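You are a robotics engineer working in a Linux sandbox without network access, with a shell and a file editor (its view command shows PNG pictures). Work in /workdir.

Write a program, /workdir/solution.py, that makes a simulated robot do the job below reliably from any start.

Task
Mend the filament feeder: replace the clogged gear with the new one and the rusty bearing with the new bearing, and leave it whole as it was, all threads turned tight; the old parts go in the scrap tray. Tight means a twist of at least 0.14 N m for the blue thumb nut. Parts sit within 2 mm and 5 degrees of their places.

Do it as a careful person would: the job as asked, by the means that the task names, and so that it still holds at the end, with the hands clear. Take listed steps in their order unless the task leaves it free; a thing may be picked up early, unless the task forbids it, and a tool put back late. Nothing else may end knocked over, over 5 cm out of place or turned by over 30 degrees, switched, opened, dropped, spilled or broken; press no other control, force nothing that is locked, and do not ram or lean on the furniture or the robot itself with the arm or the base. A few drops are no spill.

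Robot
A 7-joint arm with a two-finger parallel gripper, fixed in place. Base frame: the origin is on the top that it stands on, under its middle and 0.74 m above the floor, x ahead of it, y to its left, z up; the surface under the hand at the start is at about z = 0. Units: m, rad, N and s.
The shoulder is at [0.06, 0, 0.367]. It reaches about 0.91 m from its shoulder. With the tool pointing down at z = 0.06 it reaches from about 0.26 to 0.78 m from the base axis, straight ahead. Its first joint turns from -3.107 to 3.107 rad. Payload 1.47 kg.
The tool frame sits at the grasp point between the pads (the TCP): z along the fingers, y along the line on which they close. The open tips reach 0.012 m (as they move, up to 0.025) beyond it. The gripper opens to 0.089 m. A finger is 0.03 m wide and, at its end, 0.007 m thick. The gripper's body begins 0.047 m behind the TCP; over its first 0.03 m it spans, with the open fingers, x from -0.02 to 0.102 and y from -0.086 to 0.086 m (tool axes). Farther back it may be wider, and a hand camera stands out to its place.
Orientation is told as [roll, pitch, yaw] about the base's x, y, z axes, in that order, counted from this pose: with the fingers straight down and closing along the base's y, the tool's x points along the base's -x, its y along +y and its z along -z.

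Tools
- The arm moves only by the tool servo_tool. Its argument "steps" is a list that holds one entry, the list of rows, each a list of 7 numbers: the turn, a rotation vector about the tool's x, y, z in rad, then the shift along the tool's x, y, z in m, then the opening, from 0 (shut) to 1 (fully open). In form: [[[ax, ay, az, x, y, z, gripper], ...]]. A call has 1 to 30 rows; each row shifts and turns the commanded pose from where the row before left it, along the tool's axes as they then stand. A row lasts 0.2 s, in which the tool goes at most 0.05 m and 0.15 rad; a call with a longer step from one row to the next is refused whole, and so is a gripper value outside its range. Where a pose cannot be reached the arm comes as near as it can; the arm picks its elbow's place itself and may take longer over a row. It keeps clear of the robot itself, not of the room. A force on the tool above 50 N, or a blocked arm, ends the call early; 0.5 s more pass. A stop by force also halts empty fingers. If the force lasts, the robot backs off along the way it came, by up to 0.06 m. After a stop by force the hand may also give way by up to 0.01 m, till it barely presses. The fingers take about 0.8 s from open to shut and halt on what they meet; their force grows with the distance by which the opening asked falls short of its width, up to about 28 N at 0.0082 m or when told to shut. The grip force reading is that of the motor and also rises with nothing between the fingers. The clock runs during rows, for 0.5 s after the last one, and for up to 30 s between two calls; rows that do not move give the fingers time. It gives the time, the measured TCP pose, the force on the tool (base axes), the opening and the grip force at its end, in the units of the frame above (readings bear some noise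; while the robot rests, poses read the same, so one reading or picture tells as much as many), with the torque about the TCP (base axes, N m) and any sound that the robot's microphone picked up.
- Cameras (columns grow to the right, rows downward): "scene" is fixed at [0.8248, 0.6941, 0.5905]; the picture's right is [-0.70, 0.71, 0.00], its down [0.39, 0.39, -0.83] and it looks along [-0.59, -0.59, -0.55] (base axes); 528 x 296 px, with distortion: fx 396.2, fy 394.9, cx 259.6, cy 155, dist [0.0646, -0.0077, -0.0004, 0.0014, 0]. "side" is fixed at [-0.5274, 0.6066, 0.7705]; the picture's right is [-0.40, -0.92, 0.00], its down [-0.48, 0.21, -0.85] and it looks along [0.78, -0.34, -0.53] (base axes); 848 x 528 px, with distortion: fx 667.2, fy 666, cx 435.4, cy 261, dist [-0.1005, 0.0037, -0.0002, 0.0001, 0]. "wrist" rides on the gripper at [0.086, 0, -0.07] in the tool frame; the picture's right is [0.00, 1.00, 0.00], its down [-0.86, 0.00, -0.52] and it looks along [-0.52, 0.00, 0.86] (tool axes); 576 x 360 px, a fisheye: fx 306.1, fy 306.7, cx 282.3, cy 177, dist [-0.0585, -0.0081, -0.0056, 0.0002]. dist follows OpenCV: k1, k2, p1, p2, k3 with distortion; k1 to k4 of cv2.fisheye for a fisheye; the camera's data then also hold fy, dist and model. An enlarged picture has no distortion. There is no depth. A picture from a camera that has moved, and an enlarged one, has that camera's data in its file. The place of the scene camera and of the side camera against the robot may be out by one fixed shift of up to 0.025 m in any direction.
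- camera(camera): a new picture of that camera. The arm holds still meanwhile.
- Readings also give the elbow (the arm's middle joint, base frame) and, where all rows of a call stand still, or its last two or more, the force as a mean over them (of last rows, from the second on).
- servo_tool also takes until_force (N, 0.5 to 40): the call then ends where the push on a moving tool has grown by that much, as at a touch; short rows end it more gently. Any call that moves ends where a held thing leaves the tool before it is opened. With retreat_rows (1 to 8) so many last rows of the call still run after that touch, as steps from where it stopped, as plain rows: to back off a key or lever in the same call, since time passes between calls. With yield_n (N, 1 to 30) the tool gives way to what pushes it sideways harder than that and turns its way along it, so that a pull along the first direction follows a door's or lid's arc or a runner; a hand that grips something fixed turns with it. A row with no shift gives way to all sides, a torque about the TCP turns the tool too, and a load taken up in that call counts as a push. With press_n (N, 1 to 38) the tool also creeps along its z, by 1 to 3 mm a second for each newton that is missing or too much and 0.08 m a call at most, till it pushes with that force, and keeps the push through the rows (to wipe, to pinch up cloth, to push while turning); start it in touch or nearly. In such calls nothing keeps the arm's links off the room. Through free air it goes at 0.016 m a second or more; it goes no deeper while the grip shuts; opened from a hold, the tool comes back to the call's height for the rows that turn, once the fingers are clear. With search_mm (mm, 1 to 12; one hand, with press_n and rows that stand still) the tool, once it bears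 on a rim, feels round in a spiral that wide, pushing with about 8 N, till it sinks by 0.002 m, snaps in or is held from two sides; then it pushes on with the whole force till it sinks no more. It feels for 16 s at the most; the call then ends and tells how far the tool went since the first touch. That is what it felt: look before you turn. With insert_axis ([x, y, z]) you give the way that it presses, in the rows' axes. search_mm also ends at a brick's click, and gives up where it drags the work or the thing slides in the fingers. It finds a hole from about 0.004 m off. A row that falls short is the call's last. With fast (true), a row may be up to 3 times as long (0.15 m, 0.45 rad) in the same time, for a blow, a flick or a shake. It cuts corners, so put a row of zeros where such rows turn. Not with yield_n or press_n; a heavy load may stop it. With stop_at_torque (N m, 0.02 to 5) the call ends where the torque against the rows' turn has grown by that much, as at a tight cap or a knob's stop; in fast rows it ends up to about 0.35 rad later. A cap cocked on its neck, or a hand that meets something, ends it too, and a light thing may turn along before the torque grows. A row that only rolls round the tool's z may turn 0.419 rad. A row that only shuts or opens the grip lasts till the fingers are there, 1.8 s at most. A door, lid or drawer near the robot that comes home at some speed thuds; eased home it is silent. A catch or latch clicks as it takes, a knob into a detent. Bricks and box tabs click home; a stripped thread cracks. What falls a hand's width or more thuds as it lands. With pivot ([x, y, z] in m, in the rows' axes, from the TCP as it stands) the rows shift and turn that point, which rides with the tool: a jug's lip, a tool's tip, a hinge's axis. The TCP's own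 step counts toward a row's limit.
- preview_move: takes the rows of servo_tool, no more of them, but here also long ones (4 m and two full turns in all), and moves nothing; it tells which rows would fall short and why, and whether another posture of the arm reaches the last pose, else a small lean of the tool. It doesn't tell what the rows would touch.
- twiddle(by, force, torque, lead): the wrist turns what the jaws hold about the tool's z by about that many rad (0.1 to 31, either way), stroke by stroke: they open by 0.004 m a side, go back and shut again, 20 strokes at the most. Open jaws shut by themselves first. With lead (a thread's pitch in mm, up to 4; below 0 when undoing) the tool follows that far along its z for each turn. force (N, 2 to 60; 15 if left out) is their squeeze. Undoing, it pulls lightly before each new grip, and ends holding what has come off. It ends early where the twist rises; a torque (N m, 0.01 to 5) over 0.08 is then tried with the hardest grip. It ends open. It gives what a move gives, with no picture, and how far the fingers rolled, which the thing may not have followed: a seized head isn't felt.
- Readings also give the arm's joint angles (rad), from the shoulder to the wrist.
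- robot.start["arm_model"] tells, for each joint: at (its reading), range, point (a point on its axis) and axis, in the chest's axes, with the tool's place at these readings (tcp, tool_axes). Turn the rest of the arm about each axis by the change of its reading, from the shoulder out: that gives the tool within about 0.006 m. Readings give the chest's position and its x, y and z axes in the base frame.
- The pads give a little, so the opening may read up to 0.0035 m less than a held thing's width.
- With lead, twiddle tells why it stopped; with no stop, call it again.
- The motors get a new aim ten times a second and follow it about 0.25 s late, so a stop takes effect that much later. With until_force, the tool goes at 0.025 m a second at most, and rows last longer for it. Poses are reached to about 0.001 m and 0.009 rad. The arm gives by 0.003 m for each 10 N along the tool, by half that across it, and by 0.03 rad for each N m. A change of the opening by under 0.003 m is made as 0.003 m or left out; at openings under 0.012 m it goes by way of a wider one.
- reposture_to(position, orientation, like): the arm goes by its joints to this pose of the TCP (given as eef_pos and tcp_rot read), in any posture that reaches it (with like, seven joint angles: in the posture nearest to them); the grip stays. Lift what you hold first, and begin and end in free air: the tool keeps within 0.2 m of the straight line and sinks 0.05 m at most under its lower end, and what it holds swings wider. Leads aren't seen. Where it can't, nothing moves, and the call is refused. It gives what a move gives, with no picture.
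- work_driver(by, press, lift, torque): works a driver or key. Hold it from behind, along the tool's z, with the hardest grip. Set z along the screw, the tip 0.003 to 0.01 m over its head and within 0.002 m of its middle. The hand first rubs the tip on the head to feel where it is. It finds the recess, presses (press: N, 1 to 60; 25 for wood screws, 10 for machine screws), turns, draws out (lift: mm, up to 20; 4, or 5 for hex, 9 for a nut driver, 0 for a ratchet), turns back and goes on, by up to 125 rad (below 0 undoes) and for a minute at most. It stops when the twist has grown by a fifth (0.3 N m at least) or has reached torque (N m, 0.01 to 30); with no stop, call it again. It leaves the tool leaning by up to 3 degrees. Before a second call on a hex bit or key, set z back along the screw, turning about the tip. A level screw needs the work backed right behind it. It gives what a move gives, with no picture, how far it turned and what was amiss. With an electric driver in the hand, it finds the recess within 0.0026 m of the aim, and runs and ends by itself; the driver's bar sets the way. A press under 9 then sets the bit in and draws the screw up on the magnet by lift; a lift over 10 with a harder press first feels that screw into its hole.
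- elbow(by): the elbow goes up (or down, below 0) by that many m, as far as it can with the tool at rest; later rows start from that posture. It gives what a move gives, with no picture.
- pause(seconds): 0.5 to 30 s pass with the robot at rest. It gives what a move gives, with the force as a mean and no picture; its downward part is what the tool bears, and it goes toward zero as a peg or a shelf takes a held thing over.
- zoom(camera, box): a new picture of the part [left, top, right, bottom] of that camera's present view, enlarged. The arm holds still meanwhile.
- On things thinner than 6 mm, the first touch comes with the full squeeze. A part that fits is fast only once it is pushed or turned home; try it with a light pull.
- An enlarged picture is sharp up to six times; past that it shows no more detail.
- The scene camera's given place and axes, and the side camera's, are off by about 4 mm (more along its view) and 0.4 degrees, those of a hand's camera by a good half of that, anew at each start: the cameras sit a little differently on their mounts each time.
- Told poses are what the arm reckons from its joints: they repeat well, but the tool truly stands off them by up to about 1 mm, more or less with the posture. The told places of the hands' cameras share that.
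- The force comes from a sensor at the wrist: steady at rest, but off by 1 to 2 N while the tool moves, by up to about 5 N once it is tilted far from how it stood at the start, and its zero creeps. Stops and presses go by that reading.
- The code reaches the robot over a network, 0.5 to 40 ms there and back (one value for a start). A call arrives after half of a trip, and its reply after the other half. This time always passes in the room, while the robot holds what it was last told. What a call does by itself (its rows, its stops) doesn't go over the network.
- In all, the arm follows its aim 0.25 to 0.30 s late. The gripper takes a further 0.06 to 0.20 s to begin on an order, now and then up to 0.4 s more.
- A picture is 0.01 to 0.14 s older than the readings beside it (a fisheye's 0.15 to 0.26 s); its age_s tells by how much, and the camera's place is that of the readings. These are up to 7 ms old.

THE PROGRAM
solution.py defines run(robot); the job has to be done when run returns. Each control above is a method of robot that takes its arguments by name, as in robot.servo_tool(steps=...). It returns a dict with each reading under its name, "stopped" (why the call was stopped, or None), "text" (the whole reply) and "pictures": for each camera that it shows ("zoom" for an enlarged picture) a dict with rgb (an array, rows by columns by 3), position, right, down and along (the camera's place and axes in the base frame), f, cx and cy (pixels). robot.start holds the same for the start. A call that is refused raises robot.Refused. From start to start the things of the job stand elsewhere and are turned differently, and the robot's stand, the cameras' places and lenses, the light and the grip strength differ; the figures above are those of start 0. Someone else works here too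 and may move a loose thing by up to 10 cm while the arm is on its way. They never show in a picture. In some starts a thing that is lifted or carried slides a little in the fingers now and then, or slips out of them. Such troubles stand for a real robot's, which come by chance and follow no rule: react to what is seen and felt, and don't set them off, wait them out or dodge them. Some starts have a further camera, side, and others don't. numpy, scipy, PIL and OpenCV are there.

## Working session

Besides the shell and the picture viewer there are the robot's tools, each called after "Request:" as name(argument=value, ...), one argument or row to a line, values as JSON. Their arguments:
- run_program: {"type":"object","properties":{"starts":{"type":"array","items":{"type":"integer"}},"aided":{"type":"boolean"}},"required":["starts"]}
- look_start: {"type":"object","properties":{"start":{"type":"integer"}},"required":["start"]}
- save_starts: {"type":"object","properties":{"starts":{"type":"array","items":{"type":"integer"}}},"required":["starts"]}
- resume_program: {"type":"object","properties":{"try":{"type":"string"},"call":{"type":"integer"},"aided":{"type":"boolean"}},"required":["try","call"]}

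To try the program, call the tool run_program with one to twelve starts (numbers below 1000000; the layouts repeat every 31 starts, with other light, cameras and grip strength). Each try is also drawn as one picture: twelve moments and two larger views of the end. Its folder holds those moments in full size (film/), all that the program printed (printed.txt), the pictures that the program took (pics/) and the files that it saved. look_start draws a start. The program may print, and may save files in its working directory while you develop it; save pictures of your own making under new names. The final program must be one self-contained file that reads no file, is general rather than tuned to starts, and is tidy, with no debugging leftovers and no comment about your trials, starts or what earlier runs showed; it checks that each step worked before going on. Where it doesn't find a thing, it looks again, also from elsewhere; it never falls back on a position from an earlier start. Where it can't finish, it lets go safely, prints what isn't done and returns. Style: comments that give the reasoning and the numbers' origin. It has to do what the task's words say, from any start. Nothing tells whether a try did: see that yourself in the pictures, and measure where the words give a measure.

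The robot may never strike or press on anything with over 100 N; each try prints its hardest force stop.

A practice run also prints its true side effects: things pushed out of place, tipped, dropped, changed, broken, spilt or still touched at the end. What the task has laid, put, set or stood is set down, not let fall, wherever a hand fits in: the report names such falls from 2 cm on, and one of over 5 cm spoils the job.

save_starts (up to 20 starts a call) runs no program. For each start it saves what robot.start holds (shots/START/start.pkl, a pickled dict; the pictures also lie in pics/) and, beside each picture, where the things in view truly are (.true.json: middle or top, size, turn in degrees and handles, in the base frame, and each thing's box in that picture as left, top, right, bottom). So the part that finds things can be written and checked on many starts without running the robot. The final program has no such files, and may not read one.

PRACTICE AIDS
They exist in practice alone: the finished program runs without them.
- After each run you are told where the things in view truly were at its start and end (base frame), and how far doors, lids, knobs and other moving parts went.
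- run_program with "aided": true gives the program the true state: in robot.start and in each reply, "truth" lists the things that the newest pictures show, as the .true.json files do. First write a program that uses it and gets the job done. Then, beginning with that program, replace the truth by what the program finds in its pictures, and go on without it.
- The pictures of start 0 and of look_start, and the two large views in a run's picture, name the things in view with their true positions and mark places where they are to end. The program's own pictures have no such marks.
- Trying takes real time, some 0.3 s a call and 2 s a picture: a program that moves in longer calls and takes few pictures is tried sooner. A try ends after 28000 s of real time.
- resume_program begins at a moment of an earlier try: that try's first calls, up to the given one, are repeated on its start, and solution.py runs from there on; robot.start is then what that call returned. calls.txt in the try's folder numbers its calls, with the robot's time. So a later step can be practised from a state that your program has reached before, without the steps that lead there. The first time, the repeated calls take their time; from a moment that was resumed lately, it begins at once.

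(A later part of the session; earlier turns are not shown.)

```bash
        for part in (self.new_gear, self.new_bearing, self.cover, *self.nuts, self.knob):
            yield f"fit the {part.kind.name}", partial(self.mount, part)
        for part in (self.old_bearing, self.old_gear):
            yield f"see that the {part.kind.name} is still in the tray", partial(self.scrap, part)

    def attempt(self, step):
        self.failed_grips = []
        for _ in range(ATTEMPTS):
            try:
                self.withdraw()
                return step()
            except (Retry, self.refused) as trouble:
                print(f"Again: {trouble}.")
        raise GiveUp(f"it failed {ATTEMPTS} times")

    def withdraw(self):
        """Get the hand up and clear, letting go of whatever it was not meant to carry."""
        if not self.arm.held and self.arm.opening == 0:
            self.arm.open(self.arm.reading["opening"] + 8 * MM)
        self.arm.rise()

    def let_go(self):
        """Leave the bench safe: what is held goes down on the table, and the hand goes up."""
        with contextlib.suppress(GiveUp):
            self.attempt(lambda: self.arm.held and self.put_on_table())

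    # Finding -----------------------------------------------------------------------------------

    def find_feeder(self):
        things = [self.knob, *self.nuts, self.cover, self.old_gear, self.old_bearing,
                  self.new_gear, self.new_bearing, self.tray]
        self.scene = self.eyes.scene = Scene(self.eyes.measure_feeder(), things)

    def find_bearing_side(self):
        """Closed, the feeder looks the same from both ends. Open, the rust shows which is which."""
        feeder = self.scene.feeder
        outer_ring = rim([19.5 * MM] * 2, 9.75 * MM, FOOT_HEIGHT[OLD_BEARING] + OLD_BEARING.height)
        for viewpoint in self.eyes.viewpoints(feeder.at([0, 0, PIN_TOP]), self.old_bearing):
            self.eyes.go(viewpoint)
            view = self.eyes.zoom(feeder.at([0, 0, PIN_TOP]), 45 * MM)
            ahead, behind = (view.sample(view.mask(RUST), feeder.moved(x=x).at(outer_ring)).mean()
                             for x in (PIN_X, -PIN_X))
            if abs(ahead - behind) > 0.35:
                self.scene.feeder = feeder if ahead > behind else feeder.turned(z=np.pi)
                self.old_bearing.pose = self.scene.seat(self.old_bearing)
                return
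        raise Retry("the rusty bearing does not show")

    # Taking ------------------------------------------------------------------------------------

    def over_seat(self, part):
        """The hand over a part's post: closing across the feeder, where the other posts leave
        room; for a nut, with the wrist in the middle of its range."""
        seat = self.scene.seat(part)
        middle = from_polar(*bearing_of(seat.p), TRAVEL_HEIGHT)
        return middle if part.kind is NUT else middle.turned(z=wrap(middle.yaw - seat.yaw, np.pi))

    def take(self, part):
        """Get the part into the fingers from wherever it is, and see how it sits in them."""
        if self.arm.held is not part and not part.fitted:
            self.eyes.find(part)
            offset = part.pose.p - self.scene.seat(part).p
            part.fitted = length(offset[:2]) < 3 * MM and part.pose.tilt < 0.2
        if self.arm.held is not part:
            (self.take_off if part.fitted else self.pick_up)(part)
        self.arm.travel(self.over_seat(part))
        self.eyes.check_grip()

    def take_off(self, part):
        arm, kind = self.arm, part.kind
        # Over the cover, turning fingers need more room; the tight bearing needs all of the pads.
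        tips = FOOT_HEIGHT[kind] + {NUT: 3 * MM, OLD_BEARING: -0.5 * MM}.get(kind, TIP_GAP)
        hand = self.over_seat(part).at_height(tips + tip_reach(kind.width))
        arm.open(kind.width + 12 * MM)
        arm.travel(hand)
        part.fitted = False     # till the fingers have found it; otherwise the eyes must
        arm.lower(hand)
        if not arm.shut_on(kind.width):
            raise Retry(f"the {kind.name} is not on its post")
        part.fitted = True
        middle = self.scene.seat(part).p[2]
        if kind is NUT:
            depth = self.unscrew() - middle - THREAD_LENGTH
        else:
            depth = arm.measured.p[2] - middle
        arm.hold(part, 0, depth)
        if kind in (OLD_BEARING, NEW_BEARING):
            arm.wiggle(-8 * MM)
        if kind in (OLD_BEARING, NEW_BEARING, KNOB):
            arm.wiggle(-9 * MM)
        # Slowly while it is on the post, so that it cannot cock and jam.
        arm.move(arm.pose.at_height(max(arm.pose.p[2], POST_TOP + depth + kind.height / 2) + 2 * MM),
                 3 * MM)

    def pick_up(self, part):
        arm, kind = self.arm, part.kind
        options = [(cost + 0.6 * sum(length(rotvec(pose.R.T @ failed.R)) < 0.3
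                                     and length(pose.p - failed.p) < 4 * MM
                                     for failed in self.failed_grips), pose, opening)
                   for cost, pose, opening in grips(kind, part.pose)]
        hand, opening = self.scene.choose(options, part, part.pose.p)
        self.failed_grips.append(hand)      # till it has worked
        arm.travel(hand.moved(z=-RUN_UP))
        arm.open(opening)
        arm.lower(hand.moved(z=-RUN_UP))
        if not self.eyes.still_there(part):
            raise Retry(f"the {kind.name} is no longer where it was")
        arm.lower(hand, 2 * MM)
        if not arm.shut_on(kind.width):
            raise Retry(f"the fingers missed the {kind.name}")
        self.failed_grips.pop()
        grip = arm.measured.inverse() @ part.pose
        arm.hold(part, grip.p[0], grip.p[2], np.arctan2(grip.R[0, 2], -grip.R[2, 2]))

    # Putting down ------------------------------------------------------------------------------

    def set_down(self, hand, opening):
        """Lower the held thing till it bears, near the height expected, and let it go."""
        arm, thing = self.arm, self.arm.held
        slack = 12 * MM     # an unseen slide makes it touch early, by less than its height
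        arm.lower(hand.at_height(hand.p[2] + slack))
        if not arm.move(Pose(arm.pose.p - (slack + 6 * MM) * UP, hand.R), 1 * MM, until_force=2.5):
            raise Retry(f"nothing bears the {thing.kind.name}")
        thing.pose, thing.fitted = arm.measured @ arm.grip, False
        arm.move(Pose(arm.pose.p + 0.3 * MM * UP, hand.R))     # so that the pads do not drag it
        arm.open(opening)
        arm.rise()

    def put_on_table(self):
        """Stand the held thing on bare table near the feeder, with room for the fingers round it."""
        arm, scene, thing = self.arm, self.scene, self.arm.held
        pitch, _ = way_down(thing.kind, arm.lean)
        pitch *= abs(pitch) > 0.06      # less is the measurement's noise
        radius = bearing_of(scene.cells)[1]
        spare = scene.depth(scene.bare) - thing.kind.length / 2
        cost = (2 * length(scene.cells - scene.feeder.p) + 30 * np.maximum(0, 40 * MM - spare))
        usable = np.flatnonzero((spare > 15 * MM) & (0.29 + 0.2 * max(pitch, 0) < radius) & (radius < 0.62))
        spots = [(cost[i], scene.cells[i]) for i in usable[np.argsort(cost[usable])][:900:15]]
        hand, opening = scene.choose(set_downs(thing.kind, arm.grip, pitch, spots, 0.0),
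                                     thing, scene.feeder.p)
        spot = hand.at(arm.grip.p)

        # Look again from where the held thing does not hide the spot.
        azimuth, distance = bearing_of(spot)
        self.eyes.go(from_polar(azimuth, max(distance - 0.05, 0.27), TRAVEL_HEIGHT))
        scene.update([self.eyes.view()])
        if scene.depth(scene.bare)[scene.cell(spot)] < thing.kind.length / 2 + 8 * MM:
            raise Retry("the spot on the table is no longer free")
        if self.eyes.check_grip():
            raise Retry(f"the {thing.kind.name} slid in the fingers")
        arm.travel(hand)
        self.set_down(hand, opening)

    def lay_aside(self, part):
        self.take(part)
        self.put_on_table()

    def shows_in_tray(self, part):
        """Whether the part lies where it was put, with the tray's red floor round it."""
        place = part.pose.p
        floor = rim([34 * MM] * 2, 17 * MM, TRAY_FLOOR) + place * [1, 1, 0]
        core = rim([8 * MM] * 2, 4 * MM, 0) + place
        for viewpoint in self.eyes.viewpoints(place, part)[:2]:
            self.eyes.go(viewpoint)
            view = self.eyes.zoom(place, 35 * MM)
            red = view.mask(RED)
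            if view.sample(red, floor).mean() > 0.6 and view.sample(red, core).mean() < 0.6:
                return True
        return False

    def scrap(self, part):
        """See to it that an old part lies in the tray."""
        arm, tray = self.arm, self.tray
        loose = not part.fitted and arm.held is not part
        if loose and self.shows_in_tray(part):
            return
        self.eyes.find(tray)
        if loose:
            self.eyes.find(part)
            if (abs(tray.pose.local(part.pose.p)) < TRAY.size / 2).all():
                return
        self.take(part)
        # Clear of the walls, and of the middle, so that there is room for the next part as well.
        spots = [(5 * abs(y) + 5 * abs(abs(x) - 20 * MM), tray.pose.at([x, y, 0]))
                 for x in np.linspace(-45, 45, 13) * MM for y in np.linspace(-30, 30, 9) * MM]
        hand, opening = self.scene.choose(set_downs(part.kind, arm.grip, 0.0, spots, TRAY_FLOOR),
                                          part, tray.pose.p)
        arm.travel(hand)
        floor = rim([26 * MM] * 2, 13 * MM, TRAY_FLOOR) + hand.at(arm.grip.p) * [1, 1, 0]
        if self.eyes.share(RED, floor) < 0.75:
            raise Retry("the tray is no longer where it was")
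        self.set_down(hand, opening)
        if not self.shows_in_tray(part):
            raise Retry(f"the {part.kind.name} does not show in the tray")

    # Fitting -----------------------------------------------------------------------------------

    def mount(self, part):
        arm, kind = self.arm, part.kind
        self.take(part)
        if not fit_to_mount(kind, arm.grip.p[0], arm.grip.p[2], arm.lean):
            self.put_on_table()
            raise Retry(f"the {kind.name} needs a straighter grip")
        part.fitted, part.pose = True, self.scene.seat(part)
        arm.sounds.clear()
        self.slide_on(part)
        if kind is NUT:
            self.screw_down()
        if kind is NEW_BEARING:
            arm.wiggle(0, press_n=12)       # the pads slip from about 16 N on
        arm.open(kind.width + 10 * MM)
        if kind in (NUT, NEW_BEARING, KNOB):
            self.press_home(part)
        arm.rise()

    def slide_on(self, part):
        """Bring the held part down its post as far as it slides, feeling for the bore if need be."""
        arm, kind = self.arm, part.kind
        # The thread, the press fit and the knob's catch begin that far above the seat.
        rest = FOOT_HEIGHT[kind] + {NUT: THREAD_LENGTH, NEW_BEARING: 10 * MM, KNOB: 1 * MM}.get(kind, 0)
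        top = PIN_TOP if kind is NEW_BEARING else POST_TOP
        x, _, foot = arm.grip.at([0, 0, -kind.height / 2])

        def short():
            return arm.measured.p[2] - foot - rest > 1.6 * MM

        arm.lower(self.over_seat(part).moved(x=-x).at_height(top + foot + 3 * MM), 3 * MM)
        arm.feel(top - rest + 7 * MM, 6)
        if short():
            arm.follow([arm.pose] * 3, press_n=6, search_mm=5)
        if short():
            raise Retry(f"the {kind.name} does not go on its post")

    def press_home(self, part):
        """Feel the part's top with the fingertips, push it home if it is a push fit, and check
        its height. The pads alone cannot push that hard."""
        arm, kind = self.arm, part.kind
        opening = 14 * MM       # astride the post, and wide enough to miss the gear
        home = FOOT_HEIGHT[kind] + kind.height + tip_reach(opening)
        hand = self.over_seat(part)
        if kind is NEW_BEARING:
            hand = Pose(hand.p + 2 * MM * self.scene.feeder.R[:, 0], hand.R)
        start = 12 * MM if kind is NEW_BEARING else 8 * MM
        arm.move(arm.pose.at_height(home + start + 6 * MM), 8 * MM)
        arm.open(opening)
        arm.lower(hand.at_height(home + start))
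        touched = arm.feel(start + 4 * MM, 3)
        if touched and kind is not NUT:
            arm.follow([arm.pose] * 10, press_n=HOME_PUSH)
        if not touched or abs(arm.measured.p[2] - home) > 1.5 * MM:
            raise Retry(f"the {kind.name} is not down on its seat")
        if kind is KNOB and not any(arm.sounds):
            raise Retry("the knob has not snapped on")

    # Threads -----------------------------------------------------------------------------------

    def regrip_nut(self, hand, roll):
        """Let the nut go, and grip it again with the hand rolled from that pose by that angle."""
        arm = self.arm
        arm.open(NUT.width + 8 * MM)
        now = wrap(hand.yaw - arm.pose.yaw)
        arm.move(hand.turned(z=now))
        arm.roll(roll - now)
        if not arm.shut_on(NUT.width):
            raise Retry("the thumb nut is not on its stud")

    def unscrew(self):
        """Undo the gripped nut till a light pull lifts it. Gives the hand's height at that moment."""
        arm, hand = self.arm, self.arm.pose
        lead = STROKE * THREAD_LEAD
        for risen in np.arange(0, 2 * THREAD_LENGTH, lead):
            self.regrip_nut(hand.moved(z=-min(risen, THREAD_LENGTH)), STROKE / 2)
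            arm.roll(-STROKE, -lead)
            height = arm.measured.p[2]
            if risen + lead > THREAD_LENGTH and not arm.feel(-4 * MM, 4):
                return height
        raise Retry("the thumb nut does not come off")

    def screw_down(self):
        """Run the nut down its thread, stroke by stroke, till it is tight."""
        arm = self.arm
        seated = from_polar(*bearing_of(self.scene.seat(arm.held).p),
                            FOOT_HEIGHT[NUT] + 3 * MM + tip_reach(NUT.width))
        arm.roll(STROKE / 2, STROKE / 2 * THREAD_LEAD)      # the thread takes it before it is let go
        arm.open(NUT.width + 8 * MM)
        left = THREAD_LENGTH - STROKE / 2 * THREAD_LEAD
        for _ in range(20):     # twice the strokes that the thread is long
            hand = seated.moved(z=-max(left, 0))
            self.regrip_nut(hand, -STROKE / 2)
            # Half speed near the seat, where the stop by torque has to act in time.
            stopped = arm.roll(STROKE, STROKE * THREAD_LEAD, 0.41 if left > 1.3 * MM else 0.2,
                               stop_at_torque=0.12)
            left -= (wrap(hand.yaw - arm.pose.yaw) + STROKE / 2) * THREAD_LEAD
            if stopped and self.tighten(seated.moved(z=-max(left, 0))):
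                return
        raise Retry("the thumb nut does not get tight")

    def tighten(self, hand):
        """Turn the nut on by small steps and read the twist at rest. Tells whether it is tight.

        On its seat the twist grows by about 0.05 N m a step. If it does not, the nut is not there
        yet; if it stays just short of the aim, the pads are slipping on a nut that is tight.
        """
        arm = self.arm
        self.regrip_nut(hand, -0.5)
        arm.open(NUT.width + 8 * MM)
        zero = arm.twist()
        arm.shut_on(NUT.width)
        best = 0.0
        for step in range(20):
            arm.roll(0.04)
            twist = arm.reading["moment"][2] - zero
            if twist > 0.75 * TIGHT:
                best = max(best, arm.twist() - zero)
            if best >= TIGHT or (step >= 4 and twist < 0.05):
                break
        return best > 0.75 * TIGHT


def run(robot):
    job = Job(robot)
    steps = list(job.steps())
    for index, (_, step) in enumerate(steps):
        try:
            job.attempt(step)
        except GiveUp as reason:
            job.let_go()
            print(f"Stopped, as {reason}. Not done: {'; '.join(name for name, _ in steps[index:])}.")
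            return
    print("The feeder is mended and the old parts are in the scrap tray.")
EOF
python - <<'EOF'
import sys;sys.path.insert(0,'dev')
from sub import *
sub('a_geom.py','import itertools\nfrom dataclasses import dataclass\n','import contextlib\nimport itertools\nfrom dataclasses import dataclass\nfrom functools import partial\n')
sub('a_geom.py','''        self.span = ring * MM if ring else 2 * length(self.body).max()
''','''        self.span = ring * MM if ring else 2 * length(self.body).max()
        self.tolerance = 0.35 * MM + 0.01 * self.span       # the misfit of a true outline stays under it
''')
sub('b_vision.py','''    def inside(self, pixels, margin=0):
        return ((pixels >= margin) & (pixels <= self.size - 1 - margin)).all(-1)
''','''    def inside(self, pixels):
        return ((pixels >= 0) & (pixels <= self.size - 1)).all(-1)

    def box_round(self, point, radius):
        """The square of the picture round a ball, no smaller than a sixfold zoom makes useful."""
        half = radius / length(point - self.pose.p) * self.focal[0]
        half = int(np.clip(half, self.size[0] / 12, self.size[1] / 2))
        middle = np.clip(self.project(point)[0], half, self.size - half).astype(int)
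        return np.r_[middle - half, middle + half].tolist()
''')
sub('b_vision.py','def find_feeder(view):','FEEDER_SCORE = 0.2      # the feeder scores about 0.5, its picture on the leaflet about 0.1\n\n\ndef find_feeder(view):')
redef('c_arm.py','hand_solid','''
def finger_boxes(least, most):
    """The room that the fingers take up, in the tool frame, at openings from least to most."""
    tips, inner, outer = tip_reach(least) / MM, least / 2 / MM, most / 2 / MM
    boxes = []
    # Pad, finger and links: half width, thickness, and from where to where above the tips.
    for half, thick, low, high in [(15, 7, 0, 40), (9, 13, 7, 40), (10, 20, 40, 47),
                                   (10, 33, 47, 56), (10, 50, 56, 100)]:
        boxes += [(-half, half, inner, outer + thick, tips - high, tips - low),
                  (-half, half, -outer - thick, -inner, tips - high, tips - low)]
    return boxes
''')
sub('c_arm.py','''TRAVEL_HEIGHT =''','''HAND_BOXES = [(-22, 22, -48, 48, -75, -41), (0, 102, -15, 15, -110, -60),            # body, camera
              (-50, 50, -50, 50, -170, -75), (-125, 125, -125, 125, -300, -170)]    # wrist, joints
TRAVEL_HEIGHT =''')
sub('d_plan.py','hand_solid(thing.kind.width, opening)','Solid(HAND_BOXES + finger_boxes(thing.kind.width, opening))')
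sub('e_eyes.py','''        screens = self.screens(subject) + [(finger_solid(gap - 2 * MM, gap + 2 * MM), arm.measured)]
''','''        fingers = Solid(np.array(finger_boxes(gap, gap)) + [-2, 2] * 3)     # 2 mm to spare all round
        screens = self.screens(subject) + [(fingers, arm.measured)]
''')
EOF
cat > dev/hook.py <<'EOF'


# ======================= dev hook =======================
import pickle as _pk, time as _tm, traceback as _tb
np.set_printoptions(suppress=True,linewidth=200)
_S={'n':0,'t':0,'T':{},'pic':0}
def _log(*x,f='log.txt'):
    with open(f,'a') as h: h.write(f"[{_S['n']} {_S['t']:.0f}s] "+' '.join(map(str,x))+'\n')
def print(*x): _log(*x); _log(*x,f='ev.txt')
_NAME={'hand knob':'red hand knob','thumb nut':'blue thumb nut','cover':'feeder cover'}
def _truth(kind,p):
    c=_S['T'].get(_NAME.get(kind.name,kind.name))
    return c and min(c,key=lambda t:length(np.array(t['centre'])-p))
class _Proxy:
    def __init__(s,r): s.r=r; s.start=r.start; s.Refused=r.Refused; s.upd(r.start)
    def upd(s,r):
        new={}
        for t in r.get('truth') or []:
            if 'centre' in t: new.setdefault(t['name'],[]).append(t)
        _S['T'].update(new)
    def __getattr__(s,name):
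        def call(**kw):
            r=getattr(s.r,name)(**kw); _S['n']+=1; _S['t']=r.get('time_s',_S['t']); s.upd(r)
            who='<'.join(f.name for f in _tb.extract_stack()[-2:-6:-1] if f.name not in('follow','attempt','run','_w','view'))
            if name in('camera','zoom'):
                p=dict(list(r['pictures'].values())[0]); j=_S.get('job')
                p['rgb']=cv2.imencode('.png',p['rgb'][...,::-1])[1]; p['truth']=r.get('truth'); p['who']=who
                if j: p.update(mount=j.eyes.mount,tcp=(j.arm.measured.p,j.arm.measured.R),opening=j.arm.reading['opening'],feeder=j.scene and (j.scene.feeder.p,j.scene.feeder.R),held=j.arm.held and j.arm.held.kind.name,grip=j.arm.grip and (j.arm.grip.p,j.arm.grip.R))
                _pk.dump(p,open(f"p{_S['n']:04d}.pkl",'wb')); _log(name,who)
            else:
                o={k:v for k,v in kw.items() if k not in('steps','like','position','orientation','seconds')}
                _log(who,len(kw.get('steps',[[]])[0]),o or '',*(f"{k}={r[v]}".replace(', ',',') for k,v in(('p','eef_pos'),('r','tcp_rot'),('F','wrist_force'),('o','opening'))),f"Mz={r['moment'][2]}",r.get('heard') or '',(r['stopped'] or '')[10:70])
            return r
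        return call
def _wrapm(cls,name,after):
    f=getattr(cls,name)
    def _w(s,*a,**k):
        t=_tm.process_time(); r=f(s,*a,**k); after(s,r,_tm.process_time()-t,*a); return r
    setattr(cls,name,_w)
def _wrapf(name,after):
    f=globals()[name]
    def _w(*a,**k):
        r=f(*a,**k); after(r,*a); return r
    globals()[name]=_w
def _err(kind,P):
    t=_truth(kind,P.p)
    return f"tilt {np.degrees(P.tilt):.0f}"+(f"/{t['tilt']} err {((P.p-t['centre'])*1000).round(1)}" if t else '')
_wrapm(Eyes,'measure',lambda s,r,dt,th,pl: print('measure',th.kind.name,pl.round(3),'NONE' if r is None else _err(th.kind,r)))
_wrapm(Eyes,'check_grip',lambda s,r,dt: print('grip',s.arm.held.kind.name,(s.arm.grip.p[::2]*1000).round(1),'SLID'*bool(r),_err(s.arm.held.kind,s.arm.measured@s.arm.grip)))
_wrapm(Eyes,'sightings',lambda s,r,dt,th,v: _log('sightings',th.kind.name,np.round(r,3).tolist(),f'{dt:.1f}s'))
_wrapm(Scene,'choose',lambda s,r,dt,o,th,n: print('choose',th.kind.name,to_polar(r[0])[1:].round(3),round(r[1],3),f'{dt:.1f}s'))
_wrapm(Arm,'twist',lambda s,r,dt: _log('twist',round(r,3)))
_wrapm(Job,'tighten',lambda s,r,dt,h: print('tighten',r))
_wrapm(Job,'press_home',lambda s,r,dt,p: print('home',p.kind.name,s.arm.measured.p[2]))
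_wrapf('calibrate',lambda r,*a: print('calib',(r[1]*1000).round(1),round(r[2]*1000,2),_err(COVER,r[0].moved(z=.072)),round(np.degrees(r[0].yaw),2)))
_wrapf('find_feeder',lambda r,*a: _log('feeder score',round(r[0],2)))
_wrapf('locate',lambda r,k,o: _log('locate',k.name,len(o),r[0].p.round(4),f'misfit {r[1]*1000:.2f} cut',[round(x.cut.mean(),1).item() for x in o],_err(k,r[0])))
_wrapf('fit',lambda r,k,o,s,f: f[1]==0 and _log('inhand',k.name,f'misfit {r[1]*1000:.2f} cut {o[0].cut.mean():.1f}',(s.local(r[0].p)*1000).round(1)))
_wrapm(Job,'__init__',lambda s,*a: _S.update(job=s))
_run=run
def run(robot):
    try: globals().get('_main',_run)(_Proxy(robot))
    except Exception: print('CRASH',_tb.format_exc()[-900:])
EOF
cat > dev/build.sh <<'EOF'
#!/bin/bash
# build.sh            -> final solution.py ; build.sh dev [extra.py] -> with logging hook
cd /workdir; cat src/[a-f]_*.py > solution.py
if [ "$1" = dev ]; then cat dev/hook.py >> solution.py; [ -n "$2" ] && cat dev/$2.py >> solution.py; fi
python -c "import ast;ast.parse(open('solution.py').read())" && wc -l solution.py
EOF
chmod +x dev/build.sh; dev/build.sh dev; df -h /workdir | tail -1; du -sh runs
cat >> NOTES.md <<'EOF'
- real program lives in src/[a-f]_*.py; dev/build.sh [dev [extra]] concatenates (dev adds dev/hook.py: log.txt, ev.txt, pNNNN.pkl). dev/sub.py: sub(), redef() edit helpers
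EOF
```

```text
1509 solution.py
/dev/vda        252G  3.1G   79G   4% /
1.6G	runs
```

Request:
run_program(
  starts=[0,11],
  aided=true,
)

```text
start 0: the program ran to its end; ended at 271 s after 229 calls; force stops 1, the hardest at 206 N; side effects: none; picture: runs/021_start0/film.png
truly, at the start (base frame, m): new gear middle [0.405, 0.263, 0.008], turned 177.0 degrees; new bearing middle [0.455, 0.369, 0.006], turned -163.0 degrees; feeder cover middle [0.38, 0.175, 0.072], turned 180.0 degrees; blue thumb nut middle [0.425, 0.175, 0.082], turned 180.0 degrees; blue thumb nut middle [0.335, 0.175, 0.082], turned 180.0 degrees; red hand knob middle [0.38, 0.175, 0.085], turned 180.0 degrees; feeder scrap top [0.265, 0.128, 0.004], turned -60.0 degrees; leaflet middle [0.393, -0.111, 0.133], turned -168.0 degrees; scrap tray middle [0.265, 0.128, 0.014], turned -60.0 degrees; spares block middle [0.58, 0.215, 0.006], turned 180.0 degrees
truly, at the end (base frame, m): new gear middle [0.405, 0.263, 0.008], turned 177.0 degrees; new bearing middle [0.455, 0.369, 0.006], turned -163.0 degrees; feeder cover middle [0.38, 0.175, 0.072], turned 180.0 degrees; blue thumb nut middle [0.425, 0.175, 0.082], turned 180.0 degrees; blue thumb nut middle [0.335, 0.175, 0.082], turned 180.0 degrees; red hand knob middle [0.38, 0.175, 0.085], turned 180.0 degrees; rusty bearing middle [0.36, 0.175, 0.057], turned 180.0 degrees; feeder scrap top [0.265, 0.128, 0.004], turned -60.0 degrees; spares block middle [0.58, 0.215, 0.006], turned 180.0 degrees; scrap tray middle [0.265, 0.128, 0.014], turned -60.0 degrees

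start 11: the program ran to its end; ended at 256 s after 205 calls; force stops 0; side effects: none; picture: runs/021_start11/film.png
truly, at the start (base frame, m): new gear middle [0.301, 0.2, 0.008], turned 174.0 degrees; new bearing middle [0.414, 0.145, 0.009], turned -132.0 degrees; feeder cover middle [0.35, 0.103, 0.072], turned 45.0 degrees; blue thumb nut middle [0.318, 0.071, 0.082], turned 45.0 degrees; blue thumb nut middle [0.382, 0.134, 0.082], turned 45.0 degrees; red hand knob middle [0.35, 0.103, 0.085], turned 45.0 degrees; feeder scrap top [0.491, 0.286, 0.004], turned 45.0 degrees; scrap tray middle [0.491, 0.286, 0.014], turned 45.0 degrees; spares block middle [0.237, -0.067, 0.006], turned 45.0 degrees; leaflet middle [0.225, 0.412, 0.133], turned 35.0 degrees
truly, at the end (base frame, m): new gear middle [0.301, 0.2, 0.008], turned 174.0 degrees; new bearing middle [0.414, 0.145, 0.009], turned -132.0 degrees; feeder cover middle [0.35, 0.103, 0.072], turned 45.0 degrees; blue thumb nut middle [0.318, 0.071, 0.082], turned 45.0 degrees; blue thumb nut middle [0.382, 0.134, 0.082], turned 45.0 degrees; red hand knob middle [0.35, 0.103, 0.085], turned 45.0 degrees; clogged gear middle [0.35, 0.103, 0.057], turned 45.0 degrees; rusty bearing middle [0.364, 0.117, 0.057], turned 45.0 degrees; feeder scrap top [0.491, 0.286, 0.004], turned 45.0 degrees; scrap tray middle [0.491, 0.286, 0.014], turned 45.0 degrees; leaflet middle [0.196, 0.484, 0.133], turned 45.0 degrees; spares block middle [0.237, -0.067, 0.006], turned 45.0 degrees
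```

```bash
cd /workdir; for d in runs/021_*; do echo "== $d"; cut -c1-140 $d/ev.txt | sed 's/  */ /g' | head -50; done
```

```text
== runs/021_start0
[20 23s] calib [ 0.7 2.4 0.6 1.6 -5.6 3.5] 0.09 tilt 0/0 err [-0.3 0.4 -0. ] -0.02
[40 44s] measure new gear [ 0.397 0.263 -0.004] NONE
[60 64s] measure new gear [0.406 0.264 0.016] NONE
[80 84s] measure new gear [0.404 0.264 0.016] NONE
[92 100s] measure new gear [0.407 0.266 0.034] NONE
[93 105s] Again: stopped in row 19: the force on the tool passed its limit at 206 N (the readings are from after the stop); the commanded po
[113 126s] measure new gear [0.4 0.263 0.001] NONE
[133 146s] measure new gear [0.405 0.264 0.013] NONE
[153 165s] measure new gear [0.405 0.265 0.026] NONE
[165 182s] measure new gear [0.403 0.264 0.016] NONE
[185 206s] measure new gear [0.407 0.262 0.014] NONE
[197 222s] measure new gear [0.405 0.264 0.008] NONE
[211 240s] measure new gear [0.405 0.263 0.011] NONE
[229 271s] measure new gear [0.404 0.263 0.01 ] NONE
[229 271s] Stopped, as the new gear is nowhere to be seen. Not done: find the new gear; find the new bearing; find the scrap tray; take off 
== runs/021_start11
[20 22s] calib [ 1.3 -1.2 -2.1 0.8 -0.2 -0.4] 0.09 tilt 0/0 err [ 0.3 -1. -0. ] 44.88
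[40 44s] measure new gear [ 0.289 0.199 -0.004] NONE
[52 60s] measure new gear [ 0.293 0.199 -0.001] NONE
[72 81s] measure new gear [0.302 0.2 0.01 ] NONE
[84 97s] measure new gear [0.304 0.2 0.014] NONE
[96 113s] measure new gear [ 0.282 0.468 -0.007] NONE
[116 133s] measure new gear [0.305 0.2 0.015] NONE
[136 158s] measure new gear [ 0.284 0.208 -0.021] NONE
[148 174s] measure new gear [ 0.283 0.208 -0.022] NONE
[162 192s] measure new gear [0.302 0.199 0.011] NONE
[176 213s] measure new gear [0.301 0.201 0.007] NONE
[191 239s] measure new gear [0.304 0.194 0.015] NONE
[205 256s] measure new gear [0.301 0.199 0.015] NONE
[205 256s] Stopped, as the new gear is nowhere to be seen. Not done: find the new gear; find the new bearing; find the scrap tray; take off 
```

```bash
cd /workdir && ls && wc -l src/* dev/*
```

```text
dev
pics
runs
shots
solution.py
src
start0
starts.txt
v
   220 src/a_geom.py
   224 src/b_vision.py
   243 src/c_arm.py
   180 src/d_plan.py
   214 src/e_eyes.py
   365 src/f_job.py
     5 dev/build.sh
    35 dev/c1.py
   140 dev/c2.py
     6 dev/cal.pkl
    22 dev/col.py
    16 dev/e1.py
    20 dev/e10.py
    28 dev/e11.py
    14 dev/e12.py
    13 dev/e13.py
    15 dev/e2.py
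    21 dev/e3.py
    21 dev/e4.py
    26 dev/e5.py
    44 dev/e6.py
    30 dev/e7.py
    24 dev/e8.py
    27 dev/e9.py
    63 dev/hook.py
   103 dev/lib.py
     2 dev/mk.sh
    13 dev/mont.py
    12 dev/ov.py
    12 dev/ov2.py
    11 dev/sub.py
     9 dev/t1.py
     9 dev/t2.py
    17 dev/t3.py
     8 dev/t4.py
    15 dev/t5.py
    21 dev/tr.py
    17 dev/vz.py
  2265 total
```

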